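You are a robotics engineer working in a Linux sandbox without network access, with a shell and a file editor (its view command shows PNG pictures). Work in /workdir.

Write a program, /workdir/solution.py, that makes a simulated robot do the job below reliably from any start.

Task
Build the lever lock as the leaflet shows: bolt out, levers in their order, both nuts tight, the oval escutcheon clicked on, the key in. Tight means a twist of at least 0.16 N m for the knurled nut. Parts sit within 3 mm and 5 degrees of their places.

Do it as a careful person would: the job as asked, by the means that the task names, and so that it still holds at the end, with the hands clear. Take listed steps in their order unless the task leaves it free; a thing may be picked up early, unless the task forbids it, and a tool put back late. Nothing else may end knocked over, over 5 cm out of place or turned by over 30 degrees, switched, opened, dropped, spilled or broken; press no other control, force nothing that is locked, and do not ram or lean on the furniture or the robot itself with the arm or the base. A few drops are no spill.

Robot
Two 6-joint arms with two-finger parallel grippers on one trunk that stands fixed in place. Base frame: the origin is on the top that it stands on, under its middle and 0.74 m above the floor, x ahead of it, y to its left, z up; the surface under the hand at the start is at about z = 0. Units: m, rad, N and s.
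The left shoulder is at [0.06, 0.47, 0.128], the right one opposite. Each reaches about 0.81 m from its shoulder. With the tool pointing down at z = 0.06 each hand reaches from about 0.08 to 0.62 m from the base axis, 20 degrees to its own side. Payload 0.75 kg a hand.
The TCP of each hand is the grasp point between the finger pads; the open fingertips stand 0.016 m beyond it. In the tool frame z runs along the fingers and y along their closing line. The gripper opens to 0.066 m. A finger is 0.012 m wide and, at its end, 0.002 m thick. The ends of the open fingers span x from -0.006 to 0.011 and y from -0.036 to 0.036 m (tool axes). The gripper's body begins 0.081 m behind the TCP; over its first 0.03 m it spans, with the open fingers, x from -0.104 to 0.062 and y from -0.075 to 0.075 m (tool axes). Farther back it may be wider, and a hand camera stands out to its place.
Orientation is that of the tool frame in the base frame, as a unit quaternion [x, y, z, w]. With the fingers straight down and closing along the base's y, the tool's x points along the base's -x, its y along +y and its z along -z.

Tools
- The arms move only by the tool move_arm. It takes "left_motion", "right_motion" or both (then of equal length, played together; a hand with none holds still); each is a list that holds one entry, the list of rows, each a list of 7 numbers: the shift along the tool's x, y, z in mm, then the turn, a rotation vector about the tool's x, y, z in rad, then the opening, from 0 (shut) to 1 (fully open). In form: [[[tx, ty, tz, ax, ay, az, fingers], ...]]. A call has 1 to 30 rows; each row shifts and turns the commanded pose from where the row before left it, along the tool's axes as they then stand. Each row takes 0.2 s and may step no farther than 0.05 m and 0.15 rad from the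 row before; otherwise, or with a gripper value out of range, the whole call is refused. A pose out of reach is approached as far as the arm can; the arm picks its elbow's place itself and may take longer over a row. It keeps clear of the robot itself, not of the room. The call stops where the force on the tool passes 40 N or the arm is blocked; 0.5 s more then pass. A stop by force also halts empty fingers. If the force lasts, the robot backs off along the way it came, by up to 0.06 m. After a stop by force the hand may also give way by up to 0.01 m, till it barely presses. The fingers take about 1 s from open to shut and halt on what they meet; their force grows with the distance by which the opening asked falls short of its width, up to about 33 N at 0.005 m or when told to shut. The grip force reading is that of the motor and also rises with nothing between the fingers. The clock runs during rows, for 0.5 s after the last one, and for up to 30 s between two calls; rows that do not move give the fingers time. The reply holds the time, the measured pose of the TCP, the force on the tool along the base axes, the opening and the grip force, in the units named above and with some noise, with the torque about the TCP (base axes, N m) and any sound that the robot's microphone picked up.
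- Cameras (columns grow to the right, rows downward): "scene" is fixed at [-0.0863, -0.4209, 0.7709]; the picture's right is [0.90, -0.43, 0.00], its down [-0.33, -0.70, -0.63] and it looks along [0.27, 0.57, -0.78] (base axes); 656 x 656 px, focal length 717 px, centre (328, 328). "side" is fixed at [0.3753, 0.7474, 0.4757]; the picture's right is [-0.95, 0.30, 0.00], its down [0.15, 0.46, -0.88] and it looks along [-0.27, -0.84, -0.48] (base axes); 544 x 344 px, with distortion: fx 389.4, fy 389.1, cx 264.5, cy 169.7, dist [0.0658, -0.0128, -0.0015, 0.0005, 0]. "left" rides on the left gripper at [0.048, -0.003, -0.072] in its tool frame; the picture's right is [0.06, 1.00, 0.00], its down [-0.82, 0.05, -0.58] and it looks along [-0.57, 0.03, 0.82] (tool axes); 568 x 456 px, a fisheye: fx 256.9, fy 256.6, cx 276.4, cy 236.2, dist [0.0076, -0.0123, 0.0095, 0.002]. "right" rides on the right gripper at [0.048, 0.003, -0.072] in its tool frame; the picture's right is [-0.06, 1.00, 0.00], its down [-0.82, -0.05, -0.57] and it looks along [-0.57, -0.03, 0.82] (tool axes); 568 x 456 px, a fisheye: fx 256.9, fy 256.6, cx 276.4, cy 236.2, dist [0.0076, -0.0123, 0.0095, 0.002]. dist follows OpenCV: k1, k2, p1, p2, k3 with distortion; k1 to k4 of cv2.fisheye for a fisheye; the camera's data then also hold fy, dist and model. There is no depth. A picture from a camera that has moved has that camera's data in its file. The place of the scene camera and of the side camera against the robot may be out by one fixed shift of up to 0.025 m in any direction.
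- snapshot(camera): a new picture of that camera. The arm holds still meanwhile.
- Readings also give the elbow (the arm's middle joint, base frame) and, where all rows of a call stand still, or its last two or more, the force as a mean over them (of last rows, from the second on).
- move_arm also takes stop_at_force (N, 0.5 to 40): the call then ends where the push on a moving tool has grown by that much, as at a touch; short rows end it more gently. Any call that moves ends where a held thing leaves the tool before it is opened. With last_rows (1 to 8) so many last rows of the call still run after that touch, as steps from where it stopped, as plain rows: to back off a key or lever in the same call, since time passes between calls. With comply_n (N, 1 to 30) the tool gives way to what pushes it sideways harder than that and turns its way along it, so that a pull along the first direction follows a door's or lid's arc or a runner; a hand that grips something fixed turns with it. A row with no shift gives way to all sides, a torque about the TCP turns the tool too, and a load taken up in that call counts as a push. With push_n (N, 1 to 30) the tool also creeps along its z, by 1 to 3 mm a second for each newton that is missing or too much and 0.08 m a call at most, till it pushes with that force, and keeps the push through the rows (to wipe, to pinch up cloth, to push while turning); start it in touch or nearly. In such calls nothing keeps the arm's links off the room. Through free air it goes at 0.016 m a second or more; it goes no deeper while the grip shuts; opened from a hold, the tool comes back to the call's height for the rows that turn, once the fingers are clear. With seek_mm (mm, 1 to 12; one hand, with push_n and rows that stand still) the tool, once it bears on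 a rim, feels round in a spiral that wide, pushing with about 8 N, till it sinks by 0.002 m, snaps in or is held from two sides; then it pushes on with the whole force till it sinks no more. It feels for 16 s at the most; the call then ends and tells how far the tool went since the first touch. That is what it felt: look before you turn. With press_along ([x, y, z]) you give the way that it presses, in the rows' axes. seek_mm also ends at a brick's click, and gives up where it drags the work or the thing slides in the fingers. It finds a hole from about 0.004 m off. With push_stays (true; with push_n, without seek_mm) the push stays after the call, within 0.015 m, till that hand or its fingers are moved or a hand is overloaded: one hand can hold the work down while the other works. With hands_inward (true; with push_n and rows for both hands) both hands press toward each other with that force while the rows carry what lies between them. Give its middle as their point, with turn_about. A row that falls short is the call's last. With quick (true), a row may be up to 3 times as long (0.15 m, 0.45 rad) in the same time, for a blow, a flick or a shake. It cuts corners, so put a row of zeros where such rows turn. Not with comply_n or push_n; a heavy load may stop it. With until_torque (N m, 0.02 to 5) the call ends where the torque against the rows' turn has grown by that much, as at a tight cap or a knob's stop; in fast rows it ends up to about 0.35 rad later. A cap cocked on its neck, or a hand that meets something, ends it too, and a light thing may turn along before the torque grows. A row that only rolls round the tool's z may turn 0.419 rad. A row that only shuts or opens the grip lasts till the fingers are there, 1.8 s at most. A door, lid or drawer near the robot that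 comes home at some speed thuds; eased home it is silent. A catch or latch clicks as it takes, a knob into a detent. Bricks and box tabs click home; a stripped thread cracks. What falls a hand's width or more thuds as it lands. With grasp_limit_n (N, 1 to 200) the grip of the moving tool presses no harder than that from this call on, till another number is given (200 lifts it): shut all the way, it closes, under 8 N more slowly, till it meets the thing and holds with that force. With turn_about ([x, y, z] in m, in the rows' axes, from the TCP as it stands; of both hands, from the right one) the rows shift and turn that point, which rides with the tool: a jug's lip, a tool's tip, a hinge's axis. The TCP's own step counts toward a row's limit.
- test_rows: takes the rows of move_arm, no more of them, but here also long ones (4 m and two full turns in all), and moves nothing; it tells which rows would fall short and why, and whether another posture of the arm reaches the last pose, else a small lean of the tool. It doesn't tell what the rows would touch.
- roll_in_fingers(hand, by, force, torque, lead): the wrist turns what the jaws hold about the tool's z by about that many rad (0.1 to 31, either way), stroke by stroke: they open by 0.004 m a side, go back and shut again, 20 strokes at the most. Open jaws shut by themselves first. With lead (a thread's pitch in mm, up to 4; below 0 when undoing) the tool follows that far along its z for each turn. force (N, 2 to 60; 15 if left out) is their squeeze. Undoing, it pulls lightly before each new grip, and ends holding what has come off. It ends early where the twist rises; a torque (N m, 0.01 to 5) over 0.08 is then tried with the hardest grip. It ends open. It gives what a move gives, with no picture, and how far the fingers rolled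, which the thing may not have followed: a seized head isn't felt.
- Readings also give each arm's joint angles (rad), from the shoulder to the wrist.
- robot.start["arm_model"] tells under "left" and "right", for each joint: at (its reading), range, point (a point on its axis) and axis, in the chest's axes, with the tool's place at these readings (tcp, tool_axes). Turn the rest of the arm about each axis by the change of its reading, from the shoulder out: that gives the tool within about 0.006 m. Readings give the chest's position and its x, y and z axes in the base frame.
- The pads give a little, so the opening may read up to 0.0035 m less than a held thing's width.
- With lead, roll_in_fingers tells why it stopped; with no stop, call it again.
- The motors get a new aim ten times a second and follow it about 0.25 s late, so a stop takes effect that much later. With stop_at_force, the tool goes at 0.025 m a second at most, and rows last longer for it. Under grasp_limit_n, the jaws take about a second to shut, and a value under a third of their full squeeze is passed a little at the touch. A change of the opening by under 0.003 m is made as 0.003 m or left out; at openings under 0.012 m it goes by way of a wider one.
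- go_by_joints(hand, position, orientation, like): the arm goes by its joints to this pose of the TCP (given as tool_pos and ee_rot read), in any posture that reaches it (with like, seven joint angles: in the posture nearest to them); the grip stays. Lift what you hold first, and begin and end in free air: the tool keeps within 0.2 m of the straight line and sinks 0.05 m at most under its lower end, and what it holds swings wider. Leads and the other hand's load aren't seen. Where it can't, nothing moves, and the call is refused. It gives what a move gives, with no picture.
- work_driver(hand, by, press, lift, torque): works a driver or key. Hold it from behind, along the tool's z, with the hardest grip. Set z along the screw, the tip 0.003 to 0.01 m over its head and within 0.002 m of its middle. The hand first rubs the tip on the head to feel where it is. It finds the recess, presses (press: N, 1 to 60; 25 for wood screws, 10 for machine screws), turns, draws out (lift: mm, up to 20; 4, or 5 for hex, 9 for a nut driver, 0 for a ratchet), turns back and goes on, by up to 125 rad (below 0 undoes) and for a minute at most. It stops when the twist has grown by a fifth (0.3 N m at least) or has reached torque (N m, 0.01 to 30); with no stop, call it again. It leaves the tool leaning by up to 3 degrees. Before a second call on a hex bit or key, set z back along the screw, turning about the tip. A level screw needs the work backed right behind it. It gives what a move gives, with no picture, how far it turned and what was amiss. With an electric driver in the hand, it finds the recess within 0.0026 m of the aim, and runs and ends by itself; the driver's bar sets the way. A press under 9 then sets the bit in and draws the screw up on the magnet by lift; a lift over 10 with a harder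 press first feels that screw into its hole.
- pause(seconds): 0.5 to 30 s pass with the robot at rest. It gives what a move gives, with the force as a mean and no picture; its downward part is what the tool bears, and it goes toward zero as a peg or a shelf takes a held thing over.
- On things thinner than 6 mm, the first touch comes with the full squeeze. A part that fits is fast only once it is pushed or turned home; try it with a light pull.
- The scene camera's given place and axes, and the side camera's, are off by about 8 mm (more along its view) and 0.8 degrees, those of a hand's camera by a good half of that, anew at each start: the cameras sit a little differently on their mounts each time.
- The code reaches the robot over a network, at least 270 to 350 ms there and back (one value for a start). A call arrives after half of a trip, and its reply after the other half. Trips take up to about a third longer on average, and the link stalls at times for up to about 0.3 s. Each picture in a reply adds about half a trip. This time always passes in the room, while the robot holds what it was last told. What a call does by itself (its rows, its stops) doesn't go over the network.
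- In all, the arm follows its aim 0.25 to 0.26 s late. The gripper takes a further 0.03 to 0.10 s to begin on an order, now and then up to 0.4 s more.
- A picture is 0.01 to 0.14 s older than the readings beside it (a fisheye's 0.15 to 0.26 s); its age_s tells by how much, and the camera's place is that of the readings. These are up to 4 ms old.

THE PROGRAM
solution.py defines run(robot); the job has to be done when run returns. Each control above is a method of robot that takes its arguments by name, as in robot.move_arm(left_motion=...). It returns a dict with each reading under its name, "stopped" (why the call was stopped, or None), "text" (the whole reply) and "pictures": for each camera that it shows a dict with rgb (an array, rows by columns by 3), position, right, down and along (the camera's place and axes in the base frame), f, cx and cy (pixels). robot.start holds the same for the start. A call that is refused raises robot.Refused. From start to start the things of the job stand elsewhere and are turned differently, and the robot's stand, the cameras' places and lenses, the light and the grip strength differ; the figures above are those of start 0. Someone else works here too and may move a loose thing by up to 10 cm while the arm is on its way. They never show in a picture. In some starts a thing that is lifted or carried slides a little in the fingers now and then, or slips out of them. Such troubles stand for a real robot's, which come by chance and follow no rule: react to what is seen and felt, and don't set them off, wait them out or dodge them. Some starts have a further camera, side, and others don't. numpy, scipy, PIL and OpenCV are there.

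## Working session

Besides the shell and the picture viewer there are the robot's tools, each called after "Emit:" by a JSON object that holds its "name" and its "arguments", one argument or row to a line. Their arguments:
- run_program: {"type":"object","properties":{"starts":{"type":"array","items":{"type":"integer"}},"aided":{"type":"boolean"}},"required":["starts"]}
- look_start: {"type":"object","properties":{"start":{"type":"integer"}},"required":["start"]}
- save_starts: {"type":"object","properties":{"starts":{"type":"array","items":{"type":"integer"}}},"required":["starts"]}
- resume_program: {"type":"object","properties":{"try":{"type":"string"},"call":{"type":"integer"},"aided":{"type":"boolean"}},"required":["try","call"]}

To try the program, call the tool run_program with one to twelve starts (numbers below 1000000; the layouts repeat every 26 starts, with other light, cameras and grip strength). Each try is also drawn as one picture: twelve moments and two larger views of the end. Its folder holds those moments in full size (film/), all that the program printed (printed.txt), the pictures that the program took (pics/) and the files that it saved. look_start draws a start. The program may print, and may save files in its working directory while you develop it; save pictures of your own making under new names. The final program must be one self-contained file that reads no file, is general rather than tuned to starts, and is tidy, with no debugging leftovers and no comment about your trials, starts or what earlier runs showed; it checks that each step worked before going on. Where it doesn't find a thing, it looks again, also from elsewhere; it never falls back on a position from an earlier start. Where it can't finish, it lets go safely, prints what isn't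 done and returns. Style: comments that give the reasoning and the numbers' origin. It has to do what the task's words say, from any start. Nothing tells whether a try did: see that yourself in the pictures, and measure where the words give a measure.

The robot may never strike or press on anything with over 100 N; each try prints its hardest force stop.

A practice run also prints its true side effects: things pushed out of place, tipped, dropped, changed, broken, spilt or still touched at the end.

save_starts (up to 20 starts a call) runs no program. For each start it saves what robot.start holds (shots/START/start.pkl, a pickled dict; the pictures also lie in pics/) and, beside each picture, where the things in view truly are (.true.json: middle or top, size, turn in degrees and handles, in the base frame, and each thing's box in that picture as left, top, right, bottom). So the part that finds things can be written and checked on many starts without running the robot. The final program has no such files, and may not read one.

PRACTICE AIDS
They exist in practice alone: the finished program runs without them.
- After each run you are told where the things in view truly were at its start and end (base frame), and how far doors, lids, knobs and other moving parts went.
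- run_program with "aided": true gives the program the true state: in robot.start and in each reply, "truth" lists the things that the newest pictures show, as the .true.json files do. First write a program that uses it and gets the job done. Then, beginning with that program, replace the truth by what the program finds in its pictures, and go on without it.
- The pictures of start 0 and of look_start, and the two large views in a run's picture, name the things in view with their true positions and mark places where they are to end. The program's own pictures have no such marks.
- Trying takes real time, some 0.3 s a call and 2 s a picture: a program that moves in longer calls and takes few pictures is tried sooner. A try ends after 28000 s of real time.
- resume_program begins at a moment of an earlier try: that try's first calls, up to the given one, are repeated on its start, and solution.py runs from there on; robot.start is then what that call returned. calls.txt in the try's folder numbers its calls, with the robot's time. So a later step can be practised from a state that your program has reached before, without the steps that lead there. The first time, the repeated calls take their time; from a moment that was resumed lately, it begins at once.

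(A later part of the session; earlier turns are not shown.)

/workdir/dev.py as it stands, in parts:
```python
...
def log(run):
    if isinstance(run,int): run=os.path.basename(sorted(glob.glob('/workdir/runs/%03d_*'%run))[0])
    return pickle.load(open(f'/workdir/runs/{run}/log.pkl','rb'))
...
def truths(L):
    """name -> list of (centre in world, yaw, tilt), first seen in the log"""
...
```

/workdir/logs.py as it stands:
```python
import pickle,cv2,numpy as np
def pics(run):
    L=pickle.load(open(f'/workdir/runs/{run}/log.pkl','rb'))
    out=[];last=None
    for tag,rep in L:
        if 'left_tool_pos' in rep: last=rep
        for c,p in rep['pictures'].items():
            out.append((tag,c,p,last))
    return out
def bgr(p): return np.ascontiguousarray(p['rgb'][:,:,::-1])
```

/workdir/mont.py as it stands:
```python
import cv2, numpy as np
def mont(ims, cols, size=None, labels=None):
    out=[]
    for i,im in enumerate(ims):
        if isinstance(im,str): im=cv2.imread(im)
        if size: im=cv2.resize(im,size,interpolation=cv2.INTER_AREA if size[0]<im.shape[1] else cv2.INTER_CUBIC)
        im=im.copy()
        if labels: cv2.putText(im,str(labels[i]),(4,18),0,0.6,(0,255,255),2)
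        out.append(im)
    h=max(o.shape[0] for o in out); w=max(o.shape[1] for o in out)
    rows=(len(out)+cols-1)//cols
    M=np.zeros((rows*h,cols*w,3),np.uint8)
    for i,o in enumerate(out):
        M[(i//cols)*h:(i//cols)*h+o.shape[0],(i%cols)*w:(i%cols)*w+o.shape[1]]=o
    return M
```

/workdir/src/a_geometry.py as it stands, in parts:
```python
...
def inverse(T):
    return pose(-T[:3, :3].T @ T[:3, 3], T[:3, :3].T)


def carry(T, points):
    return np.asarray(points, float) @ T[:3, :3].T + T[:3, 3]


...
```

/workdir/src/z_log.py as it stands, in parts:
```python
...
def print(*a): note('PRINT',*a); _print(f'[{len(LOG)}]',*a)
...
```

View /workdir/v/a.png

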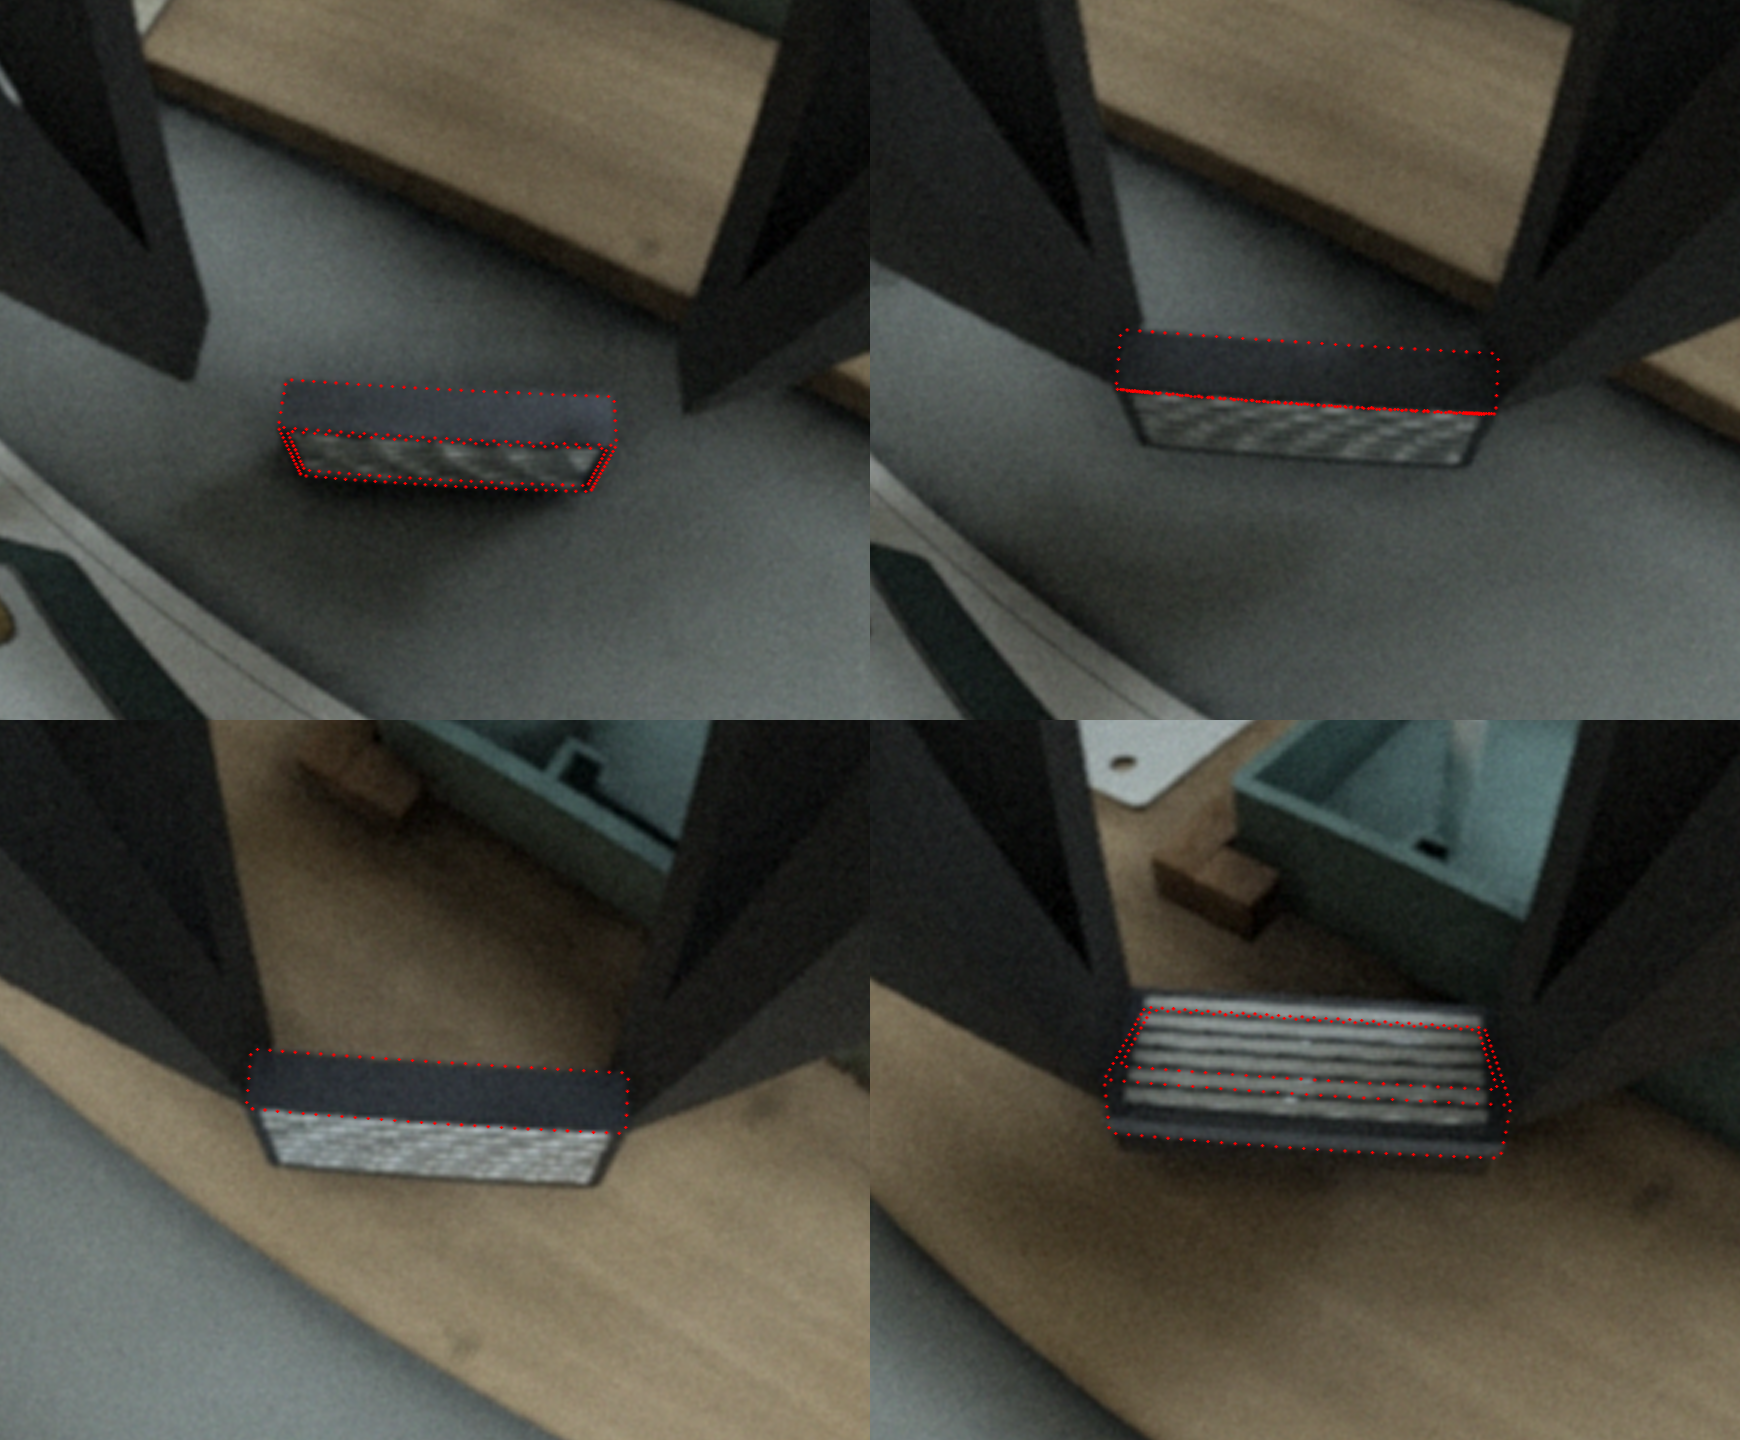

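```bash
cd /workdir && cat > s2.py <<'E'
from dev import *
for run in ['016_start%d'%s for s in (8,9,3,4)]:
    L=log(run); T=truths(L); C=None
    C=np.array((211,80,12) if int(run.split('start')[1])%26 in (0,1,6,10,11,13,20,22,23,24) else (261,130,12))
    prev=False; out=[]
    for i,e in enumerate(L):
        if 'cam' not in e: continue
        if e['hold'] is None:
            if out: print(run,' '.join(out)); out=[]
            continue
        t=[t for t in e['rep']['truth'] if t['name']=='spring comb']
        if not t: out.append(f'[{i}]none'); continue
        p=carry(inverse(e['tool']),np.array(t[0]['centre'])*1000-C)
        out.append(f"[{i}]({p[0]:.0f},{p[2]:.0f})")
E
python3 s2.py | cut -c1-250; cat src/h_search.py
```

```text
016_start8 [31](5,20) [33](7,21) [35](5,21)
016_start8 [56](4,13) [60](5,14)
016_start8 [77](2,16) [80](1,14)
016_start8 [99](6,20) [102](5,21) [104](4,20) [109](5,20) [114](5,21) [116](5,21) [119](5,20) [121](4,20) [124](5,20) [127](5,20) [129](5,21) [132](5,21) [134](4,20) [137](4,20) [139](4,20) [142](4,20) [145](4,20) [147](4,20) [152](4,20) [155](4,20) 
016_start8 [236](4,12) [238](4,13)
016_start8 [260](4,13) [262](4,13)
016_start8 [287](6,14) [291](4,14)
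016_start8 [314](10,11) [316](10,11) [318](7,13)
016_start8 [333](4,17) [335](5,18) [337](3,16)
016_start8 [362](2,19) [365](2,16)
016_start9 [33](6,19) [35](7,19) [37](7,20)
016_start9 [52](2,16) [55](4,15)
016_start9 [74](4,13) [77](5,14)
016_start9 [97](2,16) [100](2,16)
016_start9 [118](5,20) [120](5,19) [122](5,19)
016_start9 [139](4,14) [141](3,13)
016_start9 [164](1,15) [167](1,16)
016_start9 [188](4,14) [190](3,14)
016_start9 [210](0,15) [213](3,13)
016_start9 [235](2,15) [239](3,13)
016_start9 [265](-2,14) [269](2,12)
016_start9 [288](2,14) [292](4,13)
016_start9 [336](-0,14) [339](-0,15)
016_start9 [363](4,15) [365](5,14)
016_start9 [381](1,15) [384](3,14)
016_start9 [403](7,20) [405](8,19) [407](7,21)
016_start9 [428](3,13) [432](4,13)
016_start9 [453](-1,15) [456](-0,16)
016_start9 [475](4,13) [477](3,13)
016_start9 [503](-0,15) [506](2,14)
016_start3 [35](4,10) [37](6,11)
016_start3 [55](5,20) [57](5,19) [59](4,19)
016_start3 [78](7,12) [81](6,18)
016_start3 [101](5,21) [103](5,21) [105](6,21)
016_start3 [122](5,13) [124](5,14)
016_start3 [147](2,16) [150](0,16)
016_start3 [169](3,13) [171](4,13)
016_start3 [210](5,15) [213](5,17)
016_start3 [236](0,16) [239](1,16)
016_start3 [256](4,14) [258](3,14)
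016_start3 [285](7,14) [288](5,17)
016_start3 [314](1,16) [319](1,16)
016_start3 [337](4,14) [340](4,13)
016_start3 [356](5,17) [360](3,18)
016_start3 [380](6,13) [383](6,13)
016_start3 [401](6,13) [403](5,13)
016_start3 [429](1,15) [432](1,16)
016_start4 [27](5,20) [29](6,19)
016_start4 [43](5,21) [45](4,22) [50](6,22) [54](7,22) [56](8,22) [59](8,23) [62](9,21) [64](9,22) [66](8,22) [68](9,22)
016_start4 [89](-0,15) [92](1,14)
016_start4 [114](5,20) [116](5,21) [118](4,20)
016_start4 [142](5,17) [145](4,16)
016_start4 [173](1,17) [177](3,16)
016_start4 [195](5,19) [197](5,19) [199](5,18)
016_start4 [229](-0,15) [232](2,15)

# --------------------------------------------------------------------------------------
# Searching: what stands out from the bare board and table, and which part lies there how
# --------------------------------------------------------------------------------------

def beyond_board(points):
    x, y = points[..., 0], points[..., 1]
    return np.maximum.reduce([BOARD[0] - x, x - BOARD[1], BOARD[2] - y, y - BOARD[3]])


# Places all over the work area, 2 mm apart, at half the height of a part that lies there.
SPOTS = grid(np.arange(-240, 290, 2.0), np.arange(-440, 380, 2.0), [6]).reshape(410, 265, 3)
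SPOTS[..., 2] += TABLE * (beyond_board(SPOTS) > 0)

# Colours as logarithms of brightness, red / green and green / blue, against the grey table:
# the usual value and its spread, as measured in hand pictures under many lights.
WOOD, GLARE = np.array([0, 0.15, 0.18]), np.array([0.55, 0, -0.04])
PAINT = (0.35, 0.2, 0.17)
COLOURS = {"red": ((0.1, 0.62, 0.02), PAINT), "white": (GLARE, PAINT), "blue": ((0.03, -0.3, -0.44), PAINT),
           "black": ((-0.4, 0.03, 0), PAINT), "green": ((-0.08, -0.52, 0.38), PAINT), "purple": ((0.1, 0.34, -0.53), PAINT),
           "steel": ((0.3, 0, -0.04), (0.7, 0.1, 0.12)), "blued": ((-0.25, 0, -0.07), (0.7, 0.08, 0.09)),
           "brass": ((-0.05, 0.15, 0.48), (0.5, 0.12, 0.16))}


def likeness(colour, name):
    """From 0 to 1. Glare washes a paint out in part, and brass altogether."""
    usual, spread = COLOURS[name]
    return np.max([(1 - 0.6 * wash) * np.exp(-(((colour - usual - wash * (GLARE - usual)) / spread) ** 2).sum(-1))
                   for wash in ((0, 0.33, 0.66, 1) if name == "brass" else (0, 0.3))], axis=0)


def silhouette(view, things):
    covered = np.zeros_like(view.free)
    for shape, T in things:
        for prism in shape.prisms:
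            pixels = np.round(16 * np.clip(view.project(carry(T, prism.corners)), -999, 1999)).astype(np.int32)
            n = len(pixels) // 2
            for face in [pixels[n:]] + [pixels[[i, (i + 1) % n, (i + 1) % n + n, i + n]] for i in range(n)]:
                cv2.fillPoly(covered, [face], 1, shift=4)
    return covered


class Foreground:
    """For each pixel of a view: its colour, how much it stands out from the bare ground
    (0 to 1), and whether it shows a place at which a loose part could be."""

    def __init__(self, view, ground):
        height, width = view.free.shape
        pixels = grid(np.arange(width), np.arange(height), [0]).reshape(height, width, 3)[..., :2]
        upper, lower = (view.on_level(pixels, z) for z in (0, TABLE))
        board = beyond_board(upper) < 0
        near = (view.free > 0) & (np.linalg.norm(lower - view.eye, axis=2) < 2.2 * (view.eye[2] - TABLE))
        self.open = near.copy()
        for z in (TABLE + 1, 0, 15, 30, 50, 70, 95, 120, 150):
            cells = np.clip(view.on_level(pixels, z)[..., :2] - Relief.CORNER, 0, (859, 1239)).astype(int)
            self.open &= (ground[cells[..., 1], cells[..., 0]] < z) | (board & (z < 0))
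        light = np.log(view.smoothed + 8)
        colour = np.dstack([light.mean(2), light[..., 0] - light[..., 1], light[..., 1] - light[..., 2]])
        surfaces = [(self.open & board, WOOD), (self.open & ~board & (beyond_board(lower) > 0), 0 * WOOD)]
        most, own = max(surfaces, key=lambda surface: surface[0].sum())
        self.colour = colour = colour - (np.median(colour[most], axis=0) - own).astype(np.float32)
        differences, wide = [], (int(560 / view.eye[2] ** 0.5),) * 2
        for surface, bare in surfaces:
            bare = np.median(colour[surface], axis=0) if surface.sum() > 3000 else bare
            # Shadows are soft, so the bare ground's colour is the local mean of what is like it.
            for limits in ((0.5, 0.08, 0.12), (0.2, 0.05, 0.07), (0.12, 0.04, 0.05)):
                like = (surface & (np.abs(colour - bare) < limits).all(2))[..., None].astype(np.float32)
                total, count = (cv2.blur(cv2.blur(image, wide), wide) for image in (colour * like, like))
                bare = (total + 0.01 * bare) / (count[..., None] + 0.01)
            off = (colour - bare) / (0.25, 0.05, 0.06)
            off[..., 0] = np.maximum(off[..., 0], -0.55 * off[..., 0])      # darker may be a shadow
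            differences.append((off ** 2).sum(2))
        # Along the board's edge, either ground will do, and so will the wood of its dark side.
        side = (((colour - WOOD) / (1.5, 0.1, 0.12)) ** 2).sum(2) + 9 * (colour[..., 0] > WOOD[0] + 0.15)
        edge = (beyond_board(upper) > -4) & (np.minimum(beyond_board(upper), beyond_board(lower)) < 4)
        difference = np.where(edge, np.minimum.reduce([*differences, side]), np.where(board, *differences))
        self.stands_out = (difference ** 2 / (difference ** 2 + 1)).astype(np.float32)
        # The board's own edges would speak for any long, thin part, so they are not counted.
        self.view = copy.copy(view)
        self.view.free, self.view.maps = view.free.copy(), {}
        for z, level in ((0, upper), (TABLE, lower)):
            self.view.free[(np.abs(beyond_board(level)) < (view.eye[2] - z) / 130) & ((z == 0) | ~board)] = 0


def top_view(foregrounds, things):
    """The foregrounds laid together over SPOTS, without the things that are known: how much
    each spot stands out, and its colour."""
    total, colour, count = 0, 0, 1e-3
    for foreground in foregrounds:
        view = foreground.view
        unknown = (foreground.open & (widen(silhouette(view, things), 2) == 0)).astype(np.float32)
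        pixels = view.project(SPOTS)
        weight = view.sample(unknown, pixels) * unit(view.eye - SPOTS)[..., 2] ** 3
        total = total + weight * view.sample(foreground.stands_out, pixels)
        colour = colour + weight[..., None] * view.sample(foreground.colour, pixels)
        count = count + weight
    return total / (count + 0.05), colour / count[..., None]


def find_leaflet(views):
    """The middle and direction of the leaflet's foot. Of all places for it, this is the one at
    which its white margin is the most brighter than what lies just outside."""
    def contrast(poses, inner, outer):
        total = 0
        for view in views:
            light = np.log(view.smoothed.min(2) + 8)
            a, b = (view.project(np.array([carry(T, points) for T in poses])) for points in (inner, outer))
            total = total + (np.clip(view.sample(light, a) - view.sample(light, b), -0.4, 0.4)
                             * view.is_free(a) * view.is_free(b)).sum(1)
        return total

    def placed(x, y, yaw):
        return shift(x, y, TABLE) @ turn(Z, yaw)

    slope = unit((LEAFLET[0], 0, LEAFLET[2]))
    foot = grid([0], np.arange(-150, 151, 10), [0])
    feet = grid(np.arange(130, 290, 2), [0], np.arange(-15, 15.1, 0.75))
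    x, _, yaw = feet[contrast([placed(*place) for place in feet], foot + 4 * slope, foot - 4 * X).argmax()]
    sides = np.array([up * slope + side * LEAFLET[1] / 2 * Y for up in range(5, 100, 5) for side in (1, -1)])
    inward = -np.sign(sides * Y)
    feet = [(*carry(placed(x, 0, yaw), along * Y)[:2], yaw) for along in range(-130, 131, 2)]
    return feet[contrast([placed(*place) for place in feet], sides + 4 * inward, sides - 4 * inward).argmax()]


def candidates(part, stands_out, colour, count):
    """The spots that look most like the part's mark."""
    size = np.clip(np.ptp(part.shape.corners[:, :2], axis=0).min() / 6, 2.5, 12)
    merit = cv2.GaussianBlur((stands_out * likeness(colour, part.colour)).astype(np.float32), (0, 0), size)
    merit -= 0.5 * cv2.GaussianBlur(merit, (0, 0), 3 * size)
    peaks = np.argwhere((merit == widen(merit, 9)) & (merit > 0.04))
    spots = [SPOTS[i, j] for i, j in sorted(peaks, key=lambda peak: -merit[tuple(peak)])[:count]]
    # Standing in its holder, the key is too thin and too tall to show in a view from the top.
    return [np.r_[HOLDER, 40.0]] * (part.name == "key") + spots


def postures(part, spot, relief):
    """The ways in which the part may lie at the spot, in groups of (how far it may be tilted from
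    them, poses): flat in each of its rests, or leaning on the board's edge."""
    at_edge = abs(beyond_board(spot)) < np.ptp(part.shape.corners, axis=0).max() / 2 + 5
    edge = np.cross(Z, [beyond_board(spot + way) - beyond_board(spot) for way in (X, Y, Z)])
    for rest in part.rests:
        turns = [turn(Z, yaw) @ rest for yaw in range(0, 360 // (len(part.alike) if abs(rest[2, 2]) > 0.5 else 1), 10)]
        for level in {*relief.under(spot + grid([-12, 0, 12], [-12, 0, 12], [0]), 2), *((0.0, TABLE) if at_edge else ())}:
            yield 1, [part.lying(turned, spot, level) for turned in turns]
        if at_edge:
            yield 6, [part.lying(turn(edge, lean) @ turned, spot, TABLE) for turned in turns for lean in (9, 20, 31)]


def unrest(part, T, relief):
    """By how many mm the part would be sunk into what is under it, or hang in the air."""
    points = carry(T, part.shape.skin)
    clear = points[:, 2] - relief.under(points, 2)
    sunk, hanging = (relief.under(points, -2) - points[:, 2]).max(), clear.min()
    if tilt_of(part.nearest_rest(T)) > 6:
        # A leaning part has to touch something higher up, too.
        hanging = max(hanging, clear[points[:, 2] - clear > points[:, 2].min() + 2].min(initial=6))
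    return max(sunk - 1, 0) + max(hanging - 1, 0)


def rate(part, found, foregrounds, relief, things):
    """Rates a fit by its edges, by how much more its silhouette stands out than a narrow ring
    round it, by the colour at its mark, by stray edges on its plain faces, and by whether the
    part could rest like that. A part rates 0.65 to 1.2, an empty place below 0.45."""
    inside, outside, colours, strays = [], [], [np.full(10, 0.3)], [np.zeros(40)]
    mark = Shape([Prism(box(-7, 7, -7, 7), -3, 0, rims="t")]), found.pose @ pose(part.mark)
    for foreground in foregrounds:
        view = foreground.view
        own = silhouette(view, [(part.shape, found.pose)])
        ring = (widen(own, 5) > widen(own, 1)) & (silhouette(view, things) == 0)
        inside.append(foreground.stands_out[(own > 0) & foreground.open])
        outside.append(foreground.stands_out[ring & foreground.open])
        colours.append(likeness(foreground.colour[(own & silhouette(view, [mark]) > 0) & foreground.open], part.colour))
        index, pixels, _, _ = view.outline(part.shape, found.pose)
        pixels, drawn = np.round(pixels).astype(np.int32), 1 - own
        drawn[pixels[:, 1], pixels[:, 0]] = 1
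        if part.shape.painted[index].any():     # what painted lines enclose may be patterned
            cv2.fillConvexPoly(drawn, cv2.convexHull(pixels[part.shape.painted[index]]), 1)
        strays.append(view.edge_maps(0).max(0)[(widen(drawn, 3) == 0) & (view.free > 0)])
    inside, outside, colour, stray = (sum(map(np.sum, values)) / max(sum(map(len, values)), 1)
                                      for values in (inside, outside, colours, strays))
    found.rating = (found.support + 0.5 * (inside - outside - stray) - 2 * max(0.25 - colour, 0)
                    - 0.04 * unrest(part, found.pose, relief))
    return found


def examine(part, spot, foregrounds, relief, things):
    """Rated fits of the part at the spot, best first."""
    around = spot + grid([-20, 0, 20], [-20, 0, 20], [0])
    clear = [(f.view.sample(np.float32(f.open), f.view.project(around)).mean() ** 3 / np.linalg.norm(f.view.eye - spot) ** 2, f)
             for f in foregrounds]
    best = max(quality for quality, _ in clear)
    foregrounds = [f for quality, f in sorted(clear, key=lambda item: -item[0])[:3] if quality >= 0.15 * best]
    views = [f.view for f in foregrounds]
    things = [(shape, T) for shape, T in things if np.linalg.norm(carry(T, shape.corners) - spot, axis=1).min() < 100]
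    radius = np.clip(np.ptp(part.shape.corners, axis=0)[:2].min() / 4 + 9, 12, 24)
    guesses = []
    for tilt, poses in postures(part, spot, relief):
        slid = [slide(views[:2], part.shape, T, radius) for T in poses]
        slid = [(score - 0.02 * unrest(part, T, relief), T, tilt) for score, T in slid]
        guesses += sorted(slid, key=lambda guess: -guess[0])[:3]
    fits = []
    for _, T, tilt in sorted(guesses, key=lambda guess: -guess[0])[:12]:
        cov = doubt((4, 4, 1 + 0.3 * tilt, tilt, tilt, 6), pose(part.shape.middle, T[:3, :3].T))
        found = fit(part.shape, T, views, cov, (5, 4, 3, 2, 1.5), others=things)
        fits.append(rate(part, found, foregrounds, relief, things))
    return sorted(fits, key=lambda found: -found.rating)
```

```bash
cd /workdir && sed -n '/=====/,$p' runs/016_start1/notes.txt | cut -c1-200 | head -24; echo; sed -n '/=====/,$p' runs/016_start2/notes.txt | cut -c1-200 | head -12; echo; grep -B6 -A3 STOPPED runs/016_start4/notes.txt | cut -c1-220;  echo; grep -B8 -A3 STOPPED runs/016_start3/notes.txt | cut -c1-220
```

```text
[19] ===== spring comb 163 s
[19] -- find
[20] move 237.3 miss [ 0.95  0.39 -3.78] 0.60deg F [0.0, 1.1, -0.7] open 66.0
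[21]   world 0.65 n933 jump [-0.75  0.6   1.09 -0.07  0.23 -0.19]
[21]   examine spring comb at [-180.  -44.   55.] 1 [(0.43, 0), (0.35, 0), (0.24, 0), (0.21, 89)] | err [-338.2  -91.9   55.4] yaw -151.8 tilt 0.2/98
[21] inspect spring comb False [-180.3  -44.    54.5] y14 t0
[22] move 92.5 miss [-1.2  -1.08 -3.19] 0.80deg F [0.1, -1.5, 0.2] open 66.0
[23]   world 0.70 n1066 jump [ 0.63  0.6  -0.67  0.05  0.02  0.09]
[23] PRINT Trouble: no clear way for the left hand
[23] -- put_away
[24] grip 70.0 -> 66.0 0.0
[25] move 5.0 miss [-0.25  1.59 -0.53] 0.42deg F [0.0, 1.6, -1.4] open 66.0
[25] -- put_away
[25] -- find
[26] move 89.9 miss [-1.02  0.1   3.44] 0.81deg F [0.4, -0.5, -0.1] open 66.0
[27]   world 0.65 n937 jump [-0.81  0.05  1.12 -0.05  0.09 -0.13]
[27]   examine spring comb at [-180.  -44.   55.] 1 [(0.34, 1), (0.33, 0), (0.26, 89), (0.25, 0)] | err [-319.  -107.    55.4] yaw 117.6 tilt 1.6/98
[27] inspect spring comb False [-180.3  -44.    54.5] y14 t0
[28] move 86.1 miss [ 1.96 -0.52 -0.89] 0.54deg F [-0.7, 3.9, -1.1] open 66.0
[29]   world 0.71 n1065 jump [ 0.28  0.31 -0.8   0.05  0.02  0.02]
[29] PRINT Trouble: no clear way for the left hand
[29] -- put_away
[30] grip 70.0 -> 66.0 0.1
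[31] move 5.0 miss [ 0.17  0.67 -1.62] 0.30deg F [-0.2, 1.5, -0.8] open 66.0

[18] ===== spring comb 165 s
[18] -- find
[20] move 393.2 miss [-1.15  0.22 -4.95] 1.10deg F [0.3, 0.1, 0.1] open 66.1
[21]   world 0.63 n285 jump [-0.43  0.93  1.61 -0.1  -0.07 -0.02]
[21]   examine spring comb at [ 153. -167.   -8.] 1 [(1.0, 90), (0.8, 90), (0.78, 90), (0.76, 80)] | err [-0.6  1.5 -1. ] yaw -179.7 tilt 90.0/90
[21] inspect spring comb True [ 152.4 -165.5   -9. ] y-65 t90
[21] PRINT Trouble: no way to take the spring comb
[21] -- put_away
[22] grip 70.1 -> 66.1 0.0
[23] move 26.3 miss [ 0.42 -0.49 -8.04] 0.28deg F [5.0, -4.2, 0.2] open 66.1
[23] -- put_away
[23] -- find

[28] PRINT Trouble: the spring comb cannot be seated as it is held
[28] -- put_away
[29] move 35.2 miss [ 0.33 -0.18 -1.77] 0.17deg F [-0.9, 0.1, 0.1] open 42.9
[30]   world 0.85 n55 jump [ 0.05  0.27  0.12 -0.02  0.04 -0.03]
[30]   hand spring comb 0.92 n135  d [-0.03  0.01  0.04  0.    0.03 -0.04] seat [104.31 225.58  39.61 -34.37   1.47 173.1 ] | err [ 3.4 -0.2  1.4] yaw 179.4 tilt 22.5/1
[30] -- set_down
[31] STOPPED move_arm stopped in row 6 (left hand): the held thing left the tool; the commanded pose is now the measured one
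[31] move 184.8 miss [ 46.99 176.17  32.48] 23.34deg F [-1.0, 0.5, -0.2] open 16.0
[31] PRINT Trouble: the left hand was stopped on its way
[31] -- put_away

[185] move 34.3 miss [ 0.93  1.86 -1.1 ] 0.50deg F [-0.2, 1.8, -0.9] open 59.9
[186]   world 0.66 n372 jump [-0.08 -0.37 -0.38  0.01  0.03  0.03]
[186]   track spring comb 0.73 n189 d [-0.09 -1.12 -0.08  0.17  0.51  0.11] | err [ 0.7  0.9 -1.7] yaw -0.4 tilt 90.5/90
[187] move 11.2 miss [ 1.1  -0.56  1.64] 0.30deg F [-0.7, -0.1, 1.0] open 59.9
[188] move 2.1 miss [0.79 0.73 1.31] 0.31deg F [-0.3, 1.6, 0.2] open 59.9
[189] move 1.7 miss [ 0.8  -1.46  1.43] 0.30deg F [0.6, -0.5, 0.8] open 59.9
[190] move 2.2 miss [ 0.41 -1.07  1.55] 0.36deg F [0.9, 0.1, 0.8] open 59.9
[191] grip 0 -> 42.8 27.7
[192] STOPPED move_arm stopped in row 8 (left hand): the held thing left the tool; the commanded pose is now the measured one
[192] move 20.0 miss [ 0.04 -0.72  0.93] 0.43deg F [0.3, 0.5, -0.5] open 15.1
[192] PRINT Trouble: the left hand was stopped
[192] -- put_away
--
[454] move 20.0 miss [ 0.44 -1.53 -1.67] 0.09deg F [1.8, -3.5, -0.2] open 42.8
[455]   world 0.65 n337 jump [-0.03 -0.08 -0.28  0.02  0.02 -0.03]
[455]   hand spring comb 0.75 n136 SLID d [  4.71  -0.04   4.7   -0.14 -28.46  -0.16] seat [-137.17  -54.24   28.22  -60.75  105.75   35.75] | err [-0.2 -1.1  4.7] yaw -1.0 tilt 118.4/90
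[455] -- set_down
[458] move 144.7 miss [0.21 0.5  0.82] 0.51deg F [0.2, 0.0, -1.9] open 42.8
[459]   world 0.71 n19 jump [ 0.53  0.08  0.02 -0.03  0.   -0.23]
[459]   hand spring comb 0.94 n133 SLID d [ 10.85  -0.14  -6.18  -0.39 -33.69  -0.16] seat [-213.38   72.64   -0.02  142.49   37.97  -76.5 ] | err [-2.5 -2.3 -3.3] yaw -0.4 tilt 123.6/62
[460] move 13.7 miss [-2.3  -9.68 12.21] 2.71deg F [-2.9, -3.4, 23.4] open 42.8
[461] STOPPED move_arm stopped in row 5 (left hand): the force on the tool passed its limit at 41 N (the readings are from after the stop); the commanded pose is now the measured one
[461] move 15.7 miss [-2.1  -9.57 12.21] 2.91deg F [1.3, 0.7, 5.5] open 42.8
[461] PRINT Trouble: the left hand was stopped
[461] -- put_away
```

```bash
cd /workdir && for s in 8 9 1 2 3 4; do echo start $s; sed '/=====/,$d' runs/016_start$s/notes.txt | grep -B1 search | grep -v '^--' | awk '/examine/{e=$0} /search/{sub(/.*\] \[/,"[",e); print $0, e}' | sed 's/\[19\] search //; s/\[[0-9]*\]   examine [a-z ]* at//' | cut -c1-190 | awk '{print}' | grep -v lever; done
```

```text
start 8
cap [  -4.8 -150.     8.3] y0 t0  [  -8. -154.    6.] 8 [(1.06, 0), (1.06, 0), (1.06, 0)] | err [0.2 0.  1.3] yaw 0.0 tilt 0.4/0
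bolt [ 129.  -125.    13.8] y111 t0  [  98. -138.    6.] 8 [(1.09, 0), (1.09, 1), (0.6, 0), (0.55, 8)] | err [ 0.  -1.   0.8] yaw 0.3 tilt 0.8/0
escutcheon [-106.  -135.1   10.6] y90 t0  [-106. -134.    6.] 8 [(1.22, 0), (1.22, 0), (1.22, 0), (0.59, 0)] | err [ 0.  -0.1 -1.4] yaw -0.4 tilt 0.2/0
ward block [ -35.4 -298.7    8.2] y-104 t0  [ -32. -298.    6.] 8 [(0.95, 0), (0.95, 0), (0.87, 13), (0.84, 13)] | err [-0.4 -0.7  0.2] yaw -0.2 tilt 0.6/2
nut [ 178.6 -251.9   -3.9] y10 t0  [ 182. -252.   -6.] 8 [(1.26, 0), (1.26, 0), (0.91, 179), (0.91, 179)] | err [ 0.6 -0.9  1.1] yaw -66.6 tilt 0.2/0
nut [  21.7 -273.5    7.4] y-0 t0  [  22. -274.    6.] 8 [(1.16, 0), (1.15, 0), (1.15, 0), (1.14, 0)] | err [-0.3 -0.5  0.4] yaw -154.2 tilt 0.1/0
key [ -77.8 -250.2   41.8] y-0 t0  [ -76. -250.   40.] 8 [(0.92, 0), (0.91, 0), (0.91, 0), (0.35, 1)] | err [ 0.2 -0.2 -0.2] yaw -0.1 tilt 0.4/2
spring comb [170.5  -9.7  -3. ] y28 t0  [218. 216.  -6.] 8 [(0.29, 0), (0.28, 0), (0.23, 90), (0.23, 0)] | err [ 44.1 210.   27.5] yaw 103.2 tilt 0.4/0
start 9
[21] search cap [  -5.  -150.2    7.8] y-0 t0  [ -10. -150.    6.] 8 [(1.12, 0), (1.12, 0), (1.12, 0)] | err [ 0.  -0.2  0.8] yaw -0.0 tilt 0.4/0
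[21] search bolt [  94.3 -133.3   14.3] y-0 t0  [ 96. -86.   6.] 8 [(1.23, 1), (1.23, 0), (1.22, 0), (0.68, 0)] | err [ 0.3 -1.3  1.3] yaw -0.0 tilt 1.2/0
[21] search escutcheon [-106.1 -135.    10.8] y89 t0  [-106. -136.    6.] 8 [(1.23, 0), (1.23, 0), (1.23, 0), (0.61, 0)] | err [-0.1  0.  -1.2] yaw -0.6 tilt 0.1/0
[21] search ward block [-134.5  165.     8.2] y179 t0  [-132.  152.    6.] 8 [(1.07, 0), (1.07, 0), (1.07, 0), (0.74, 89)] | err [-0.5  0.   0.2] yaw 0.1 tilt 0.2/0
[21] search nut [ 155.2 -248.    -3.1] y1 t0  [ 158. -248.   -6.] 8 [(1.05, 0), (1.05, 0), (0.77, 179), (0.77, 179)] | err [ 0.2 -1.   1.9] yaw 71.7 tilt 0.2/0
[21] search nut [ -14.1 -274.6    6.9] y0 t0  [ -12. -274.    6.] 8 [(1.07, 0), (1.06, 0), (0.85, 179), (0.84, 179)] | err [-0.1 -0.6 -0.1] yaw 28.0 tilt 0.2/0
[21] search key [ -78.  -249.5   42.4] y-0 t0  [ -76. -250.   40.] 8 [(1.05, 1), (1.04, 1), (1.04, 1), (0.58, 1)] | err [0.  0.5 0.4] yaw -0.2 tilt 1.0/2
[21] search spring comb [118.1  96.   10.7] y52 t0  [116.  98.   6.] 8 [(0.94, 0), (0.93, 0), (0.64, 90), (0.61, 89)] | err [0.1 0.  0.7] yaw -0.6 tilt 0.7/0
start 1
cap [  -4.8 -150.     8. ] y0 t0  [ -12. -150.    6.] 8 [(1.07, 0), (1.07, 0), (1.07, 0)] | err [ 0.2 -0.   1. ] yaw 0.0 tilt 0.5/0
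bolt [143.9 131.4  10. ] y-178 t26  [136. 164.  -6.] 8 [(0.25, 90), (0.24, 0), (0.22, 55), (0.2, 89)] | err [-1.6 56.  -5.7] yaw -2.5 tilt 90.1/28
escutcheon [-106.3 -134.8   10.9] y89 t0  [-106. -134.    6.] 8 [(1.21, 0), (1.21, 0), (1.21, 0), (0.72, 0)] | err [-0.3  0.2 -1.1] yaw -0.5 tilt 0.3/0
ward block [-92.3 -38.    8. ] y-159 t0  [-94. -32.   6.] 8 [(1.21, 0), (1.21, 0), (1.21, 0), (0.66, 89)] | err [-0.3 -0.   0. ] yaw 0.1 tilt 0.2/0
nut [ 171.9 -229.7   -4.8] y-0 t0  [ 174. -230.   -6.] 8 [(1.18, 0), (1.18, 0), (0.89, 179), (0.89, 179)] | err [ 0.9 -0.7  0.2] yaw -102.3 tilt 0.2/0
nut [ 118.9 -248.     5.9] y9 t12  [ 120. -250.    6.] 8 [(1.06, 12), (1.05, 0), (1.04, 0), (1.03, 11)] | err [ 1.9  1.  -1.1] yaw -133.6 tilt 12.5/0
key [ -78.9 -250.    41.8] y-1 t0  [ -76. -250.   40.] 8 [(0.99, 0), (0.94, 0), (0.77, 0), (0.5, 0)] | err [-0.9 -0.  -0.2] yaw -0.7 tilt 0.2/2
spring comb [-180.3  -44.    54.5] y14 t0  [-178.  -42.   -6.] 8 [(0.96, 0), (0.92, 0), (0.55, 90), (0.5, 0)] | err [-326.3  -94.    55.5] yaw 131.7 tilt 0.1/98
start 2
[18] search cap [  -4.9 -150.1    8.5] y0 t0  [ -10. -152.    6.] 8 [(1.07, 0), (1.07, 0), (0.83, 0)] | err [ 0.1 -0.1  1.5] yaw 0.1 tilt 0.1/0
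[18] search bolt [  94.3 -132.8   14.2] y-0 t0  [ 96. -84.   6.] 8 [(1.26, 0), (1.26, 0), (1.26, 0), (0.75, 2)] | err [0.3 0.2 1.2] yaw -0.1 tilt 0.5/0
[18] search escutcheon [-106.2 -135.2   11.4] y90 t0  [-106. -136.    6.] 8 [(1.3, 0), (1.3, 0), (1.3, 0), (1.28, 0)] | err [-0.2 -0.2 -0.6] yaw -0.4 tilt 0.2/0
[18] search ward block [-91.5 -59.2   8.2] y-168 t0  [-94. -46.   6.] 8 [(1.24, 0), (1.24, 0), (1.24, 0), (0.59, 89)] | err [-0.5 -0.2  0.2] yaw -0.1 tilt 0.3/0
[18] search nut [ 102.2 -264.4    8. ] y-0 t0  [ 104. -266.    6.] 8 [(1.25, 0), (1.24, 0), (0.9, 179), (0.9, 179)] | err [ 0.2 -0.4  1. ] yaw 33.0 tilt 0.2/0
[18] search nut [  22.3 -309.1   -0.3] y-110 t90  [  22. -312.   -6.] 8 [(0.97, 89), (0.96, 89), (0.88, 90), (0.87, 90)] | err [ 0.3 -1.1 -0.3] yaw 0.9 tilt 89.7/90
[18] search key [ -79.  -250.7   41.9] y-0 t0  [ -76. -250.   40.] 8 [(1.02, 1), (1.02, 0), (1.02, 0), (0.83, 1)] | err [-1.  -0.7 -0.1] yaw -0.1 tilt 1.3/2
[18] search spring comb [ 153.3 -166.8   -7.5] y-65 t90  [ 144. -170.   -6.] 8 [(1.12, 89), (1.03, 97), (1.03, 97), (0.98, 90)] | err [0.3 0.2 0.5] yaw 179.7 tilt 89.6/90
start 3
cap [  -4.9 -149.9    7.9] y-0 t0  [  -8. -154.    6.] 8 [(0.91, 0), (0.91, 0), (0.91, 0)] | err [0.1 0.1 0.9] yaw -0.3 tilt 0.2/0
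bolt [ 121.9 -124.8   12.2] y-166 t0  [ 134. -166.   -6.] 8 [(1.14, 0), (1.14, 0), (1.07, 0), (1.04, 0)] | err [ 0.9  0.2 -0.8] yaw -0.4 tilt 0.3/0
escutcheon [-106.  -135.1   10.7] y90 t0  [-106. -134.    6.] 8 [(1.01, 0), (1.0, 0), (1.0, 0), (0.58, 0)] | err [ 0.  -0.1 -1.3] yaw -0.5 tilt 0.4/0
ward block [-117.    26.3    9.3] y-110 t0  [ 226. -228.   -6.] 8 [(0.23, 89), (0.23, 89), (0.22, 90), (0.21, 89)] | err [ 334.1 -240.5    1.7] yaw -58.3 tilt 89.7/0
nut [  81.2 -287.6    7.9] y10 t0  [  82. -288.    6.] 8 [(1.18, 0), (1.18, 0), (1.15, 5), (0.95, 8)] | err [ 0.2 -0.6  0.9] yaw -129.8 tilt 0.3/0
nut [ -12.6 -343.5   -5. ] y0 t180  [ -12. -344.   -6.] 8 [(1.15, 179), (1.14, 179), (0.96, 0), (0.95, 0)] | err [-0.6 -0.5 -0. ] yaw -20.7 tilt 179.8/180
key [ -79.2 -250.4   41.9] y1 t0  [ -76. -250.   40.] 8 [(1.08, 0), (1.07, 0), (0.35, 0), (0.33, 89)] | err [-1.2 -0.4 -0.1] yaw 1.5 tilt 0.2/2
spring comb [141.8 -33.9   3.6] y84 t23  [190. 120.  -6.] 8 [(0.59, 0), (0.55, 0), (0.54, 0), (0.54, 0)] | err [ 50.7 160.1  -6.4] yaw 101.3 tilt 0.5/24
start 4
[18] search cap [  -2.7 -143.     8.4] y178 t0  [   0. -146.    6.] 8 [(1.05, 0), (1.05, 0), (0.77, 0)] | err [0.3 0.  1.4] yaw 0.4 tilt 0.4/0
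[18] search bolt [ 146.  -144.1    7.4] y0 t31  [-106. -126.    6.] 8 [(0.34, 0), (0.32, 90), (0.31, 89), (0.31, 90)] | err [-255.1  -24.    16.6] yaw -10.1 tilt 0.4/31
[18] search escutcheon [-106.  -134.9   11.1] y89 t0  [-106. -134.    6.] 8 [(1.23, 0), (1.23, 0), (1.23, 0), (0.53, 1)] | err [-0.   0.1 -0.9] yaw -0.6 tilt 0.3/0
[18] search ward block [-155.6  195.     3.5] y-55 t19  [-154.  206.   -6.] 8 [(1.21, 18), (1.2, 18), (1.14, 17), (0.88, 0)] | err [-0.6  0.   0.5] yaw -1.1 tilt 18.9/18
[18] search nut [ 160.4 -266.9   -4.1] y-179 t180  [ 162. -268.   -6.] 8 [(1.22, 179), (1.21, 179), (1.07, 0), (1.06, 0)] | err [ 0.4 -0.9  0.9] yaw 112.8 tilt 179.8/180
[18] search nut [  13.4 -333.7   -4.8] y-1 t180  [  14. -334.   -6.] 8 [(1.23, 179), (1.23, 179), (0.86, 0), (0.85, 0)] | err [ 0.4 -0.7  0.2] yaw -54.2 tilt 179.7/180
[18] search key [ -78.6 -250.    41.9] y-1 t0  [ -76. -250.   40.] 8 [(0.94, 0), (0.92, 0), (0.78, 0), (0.65, 0)] | err [-0.6 -0.  -0.1] yaw -1.5 tilt 0.3/2
[18] search spring comb [141.7 215.4  -0.7] y-3 t0  [142. 204.  -6.] 8 [(0.91, 3), (0.9, 0), (0.9, 0), (0.9, 0)] | err [-0.3  0.4  1.3] yaw 0.9 tilt 3.3/0
```

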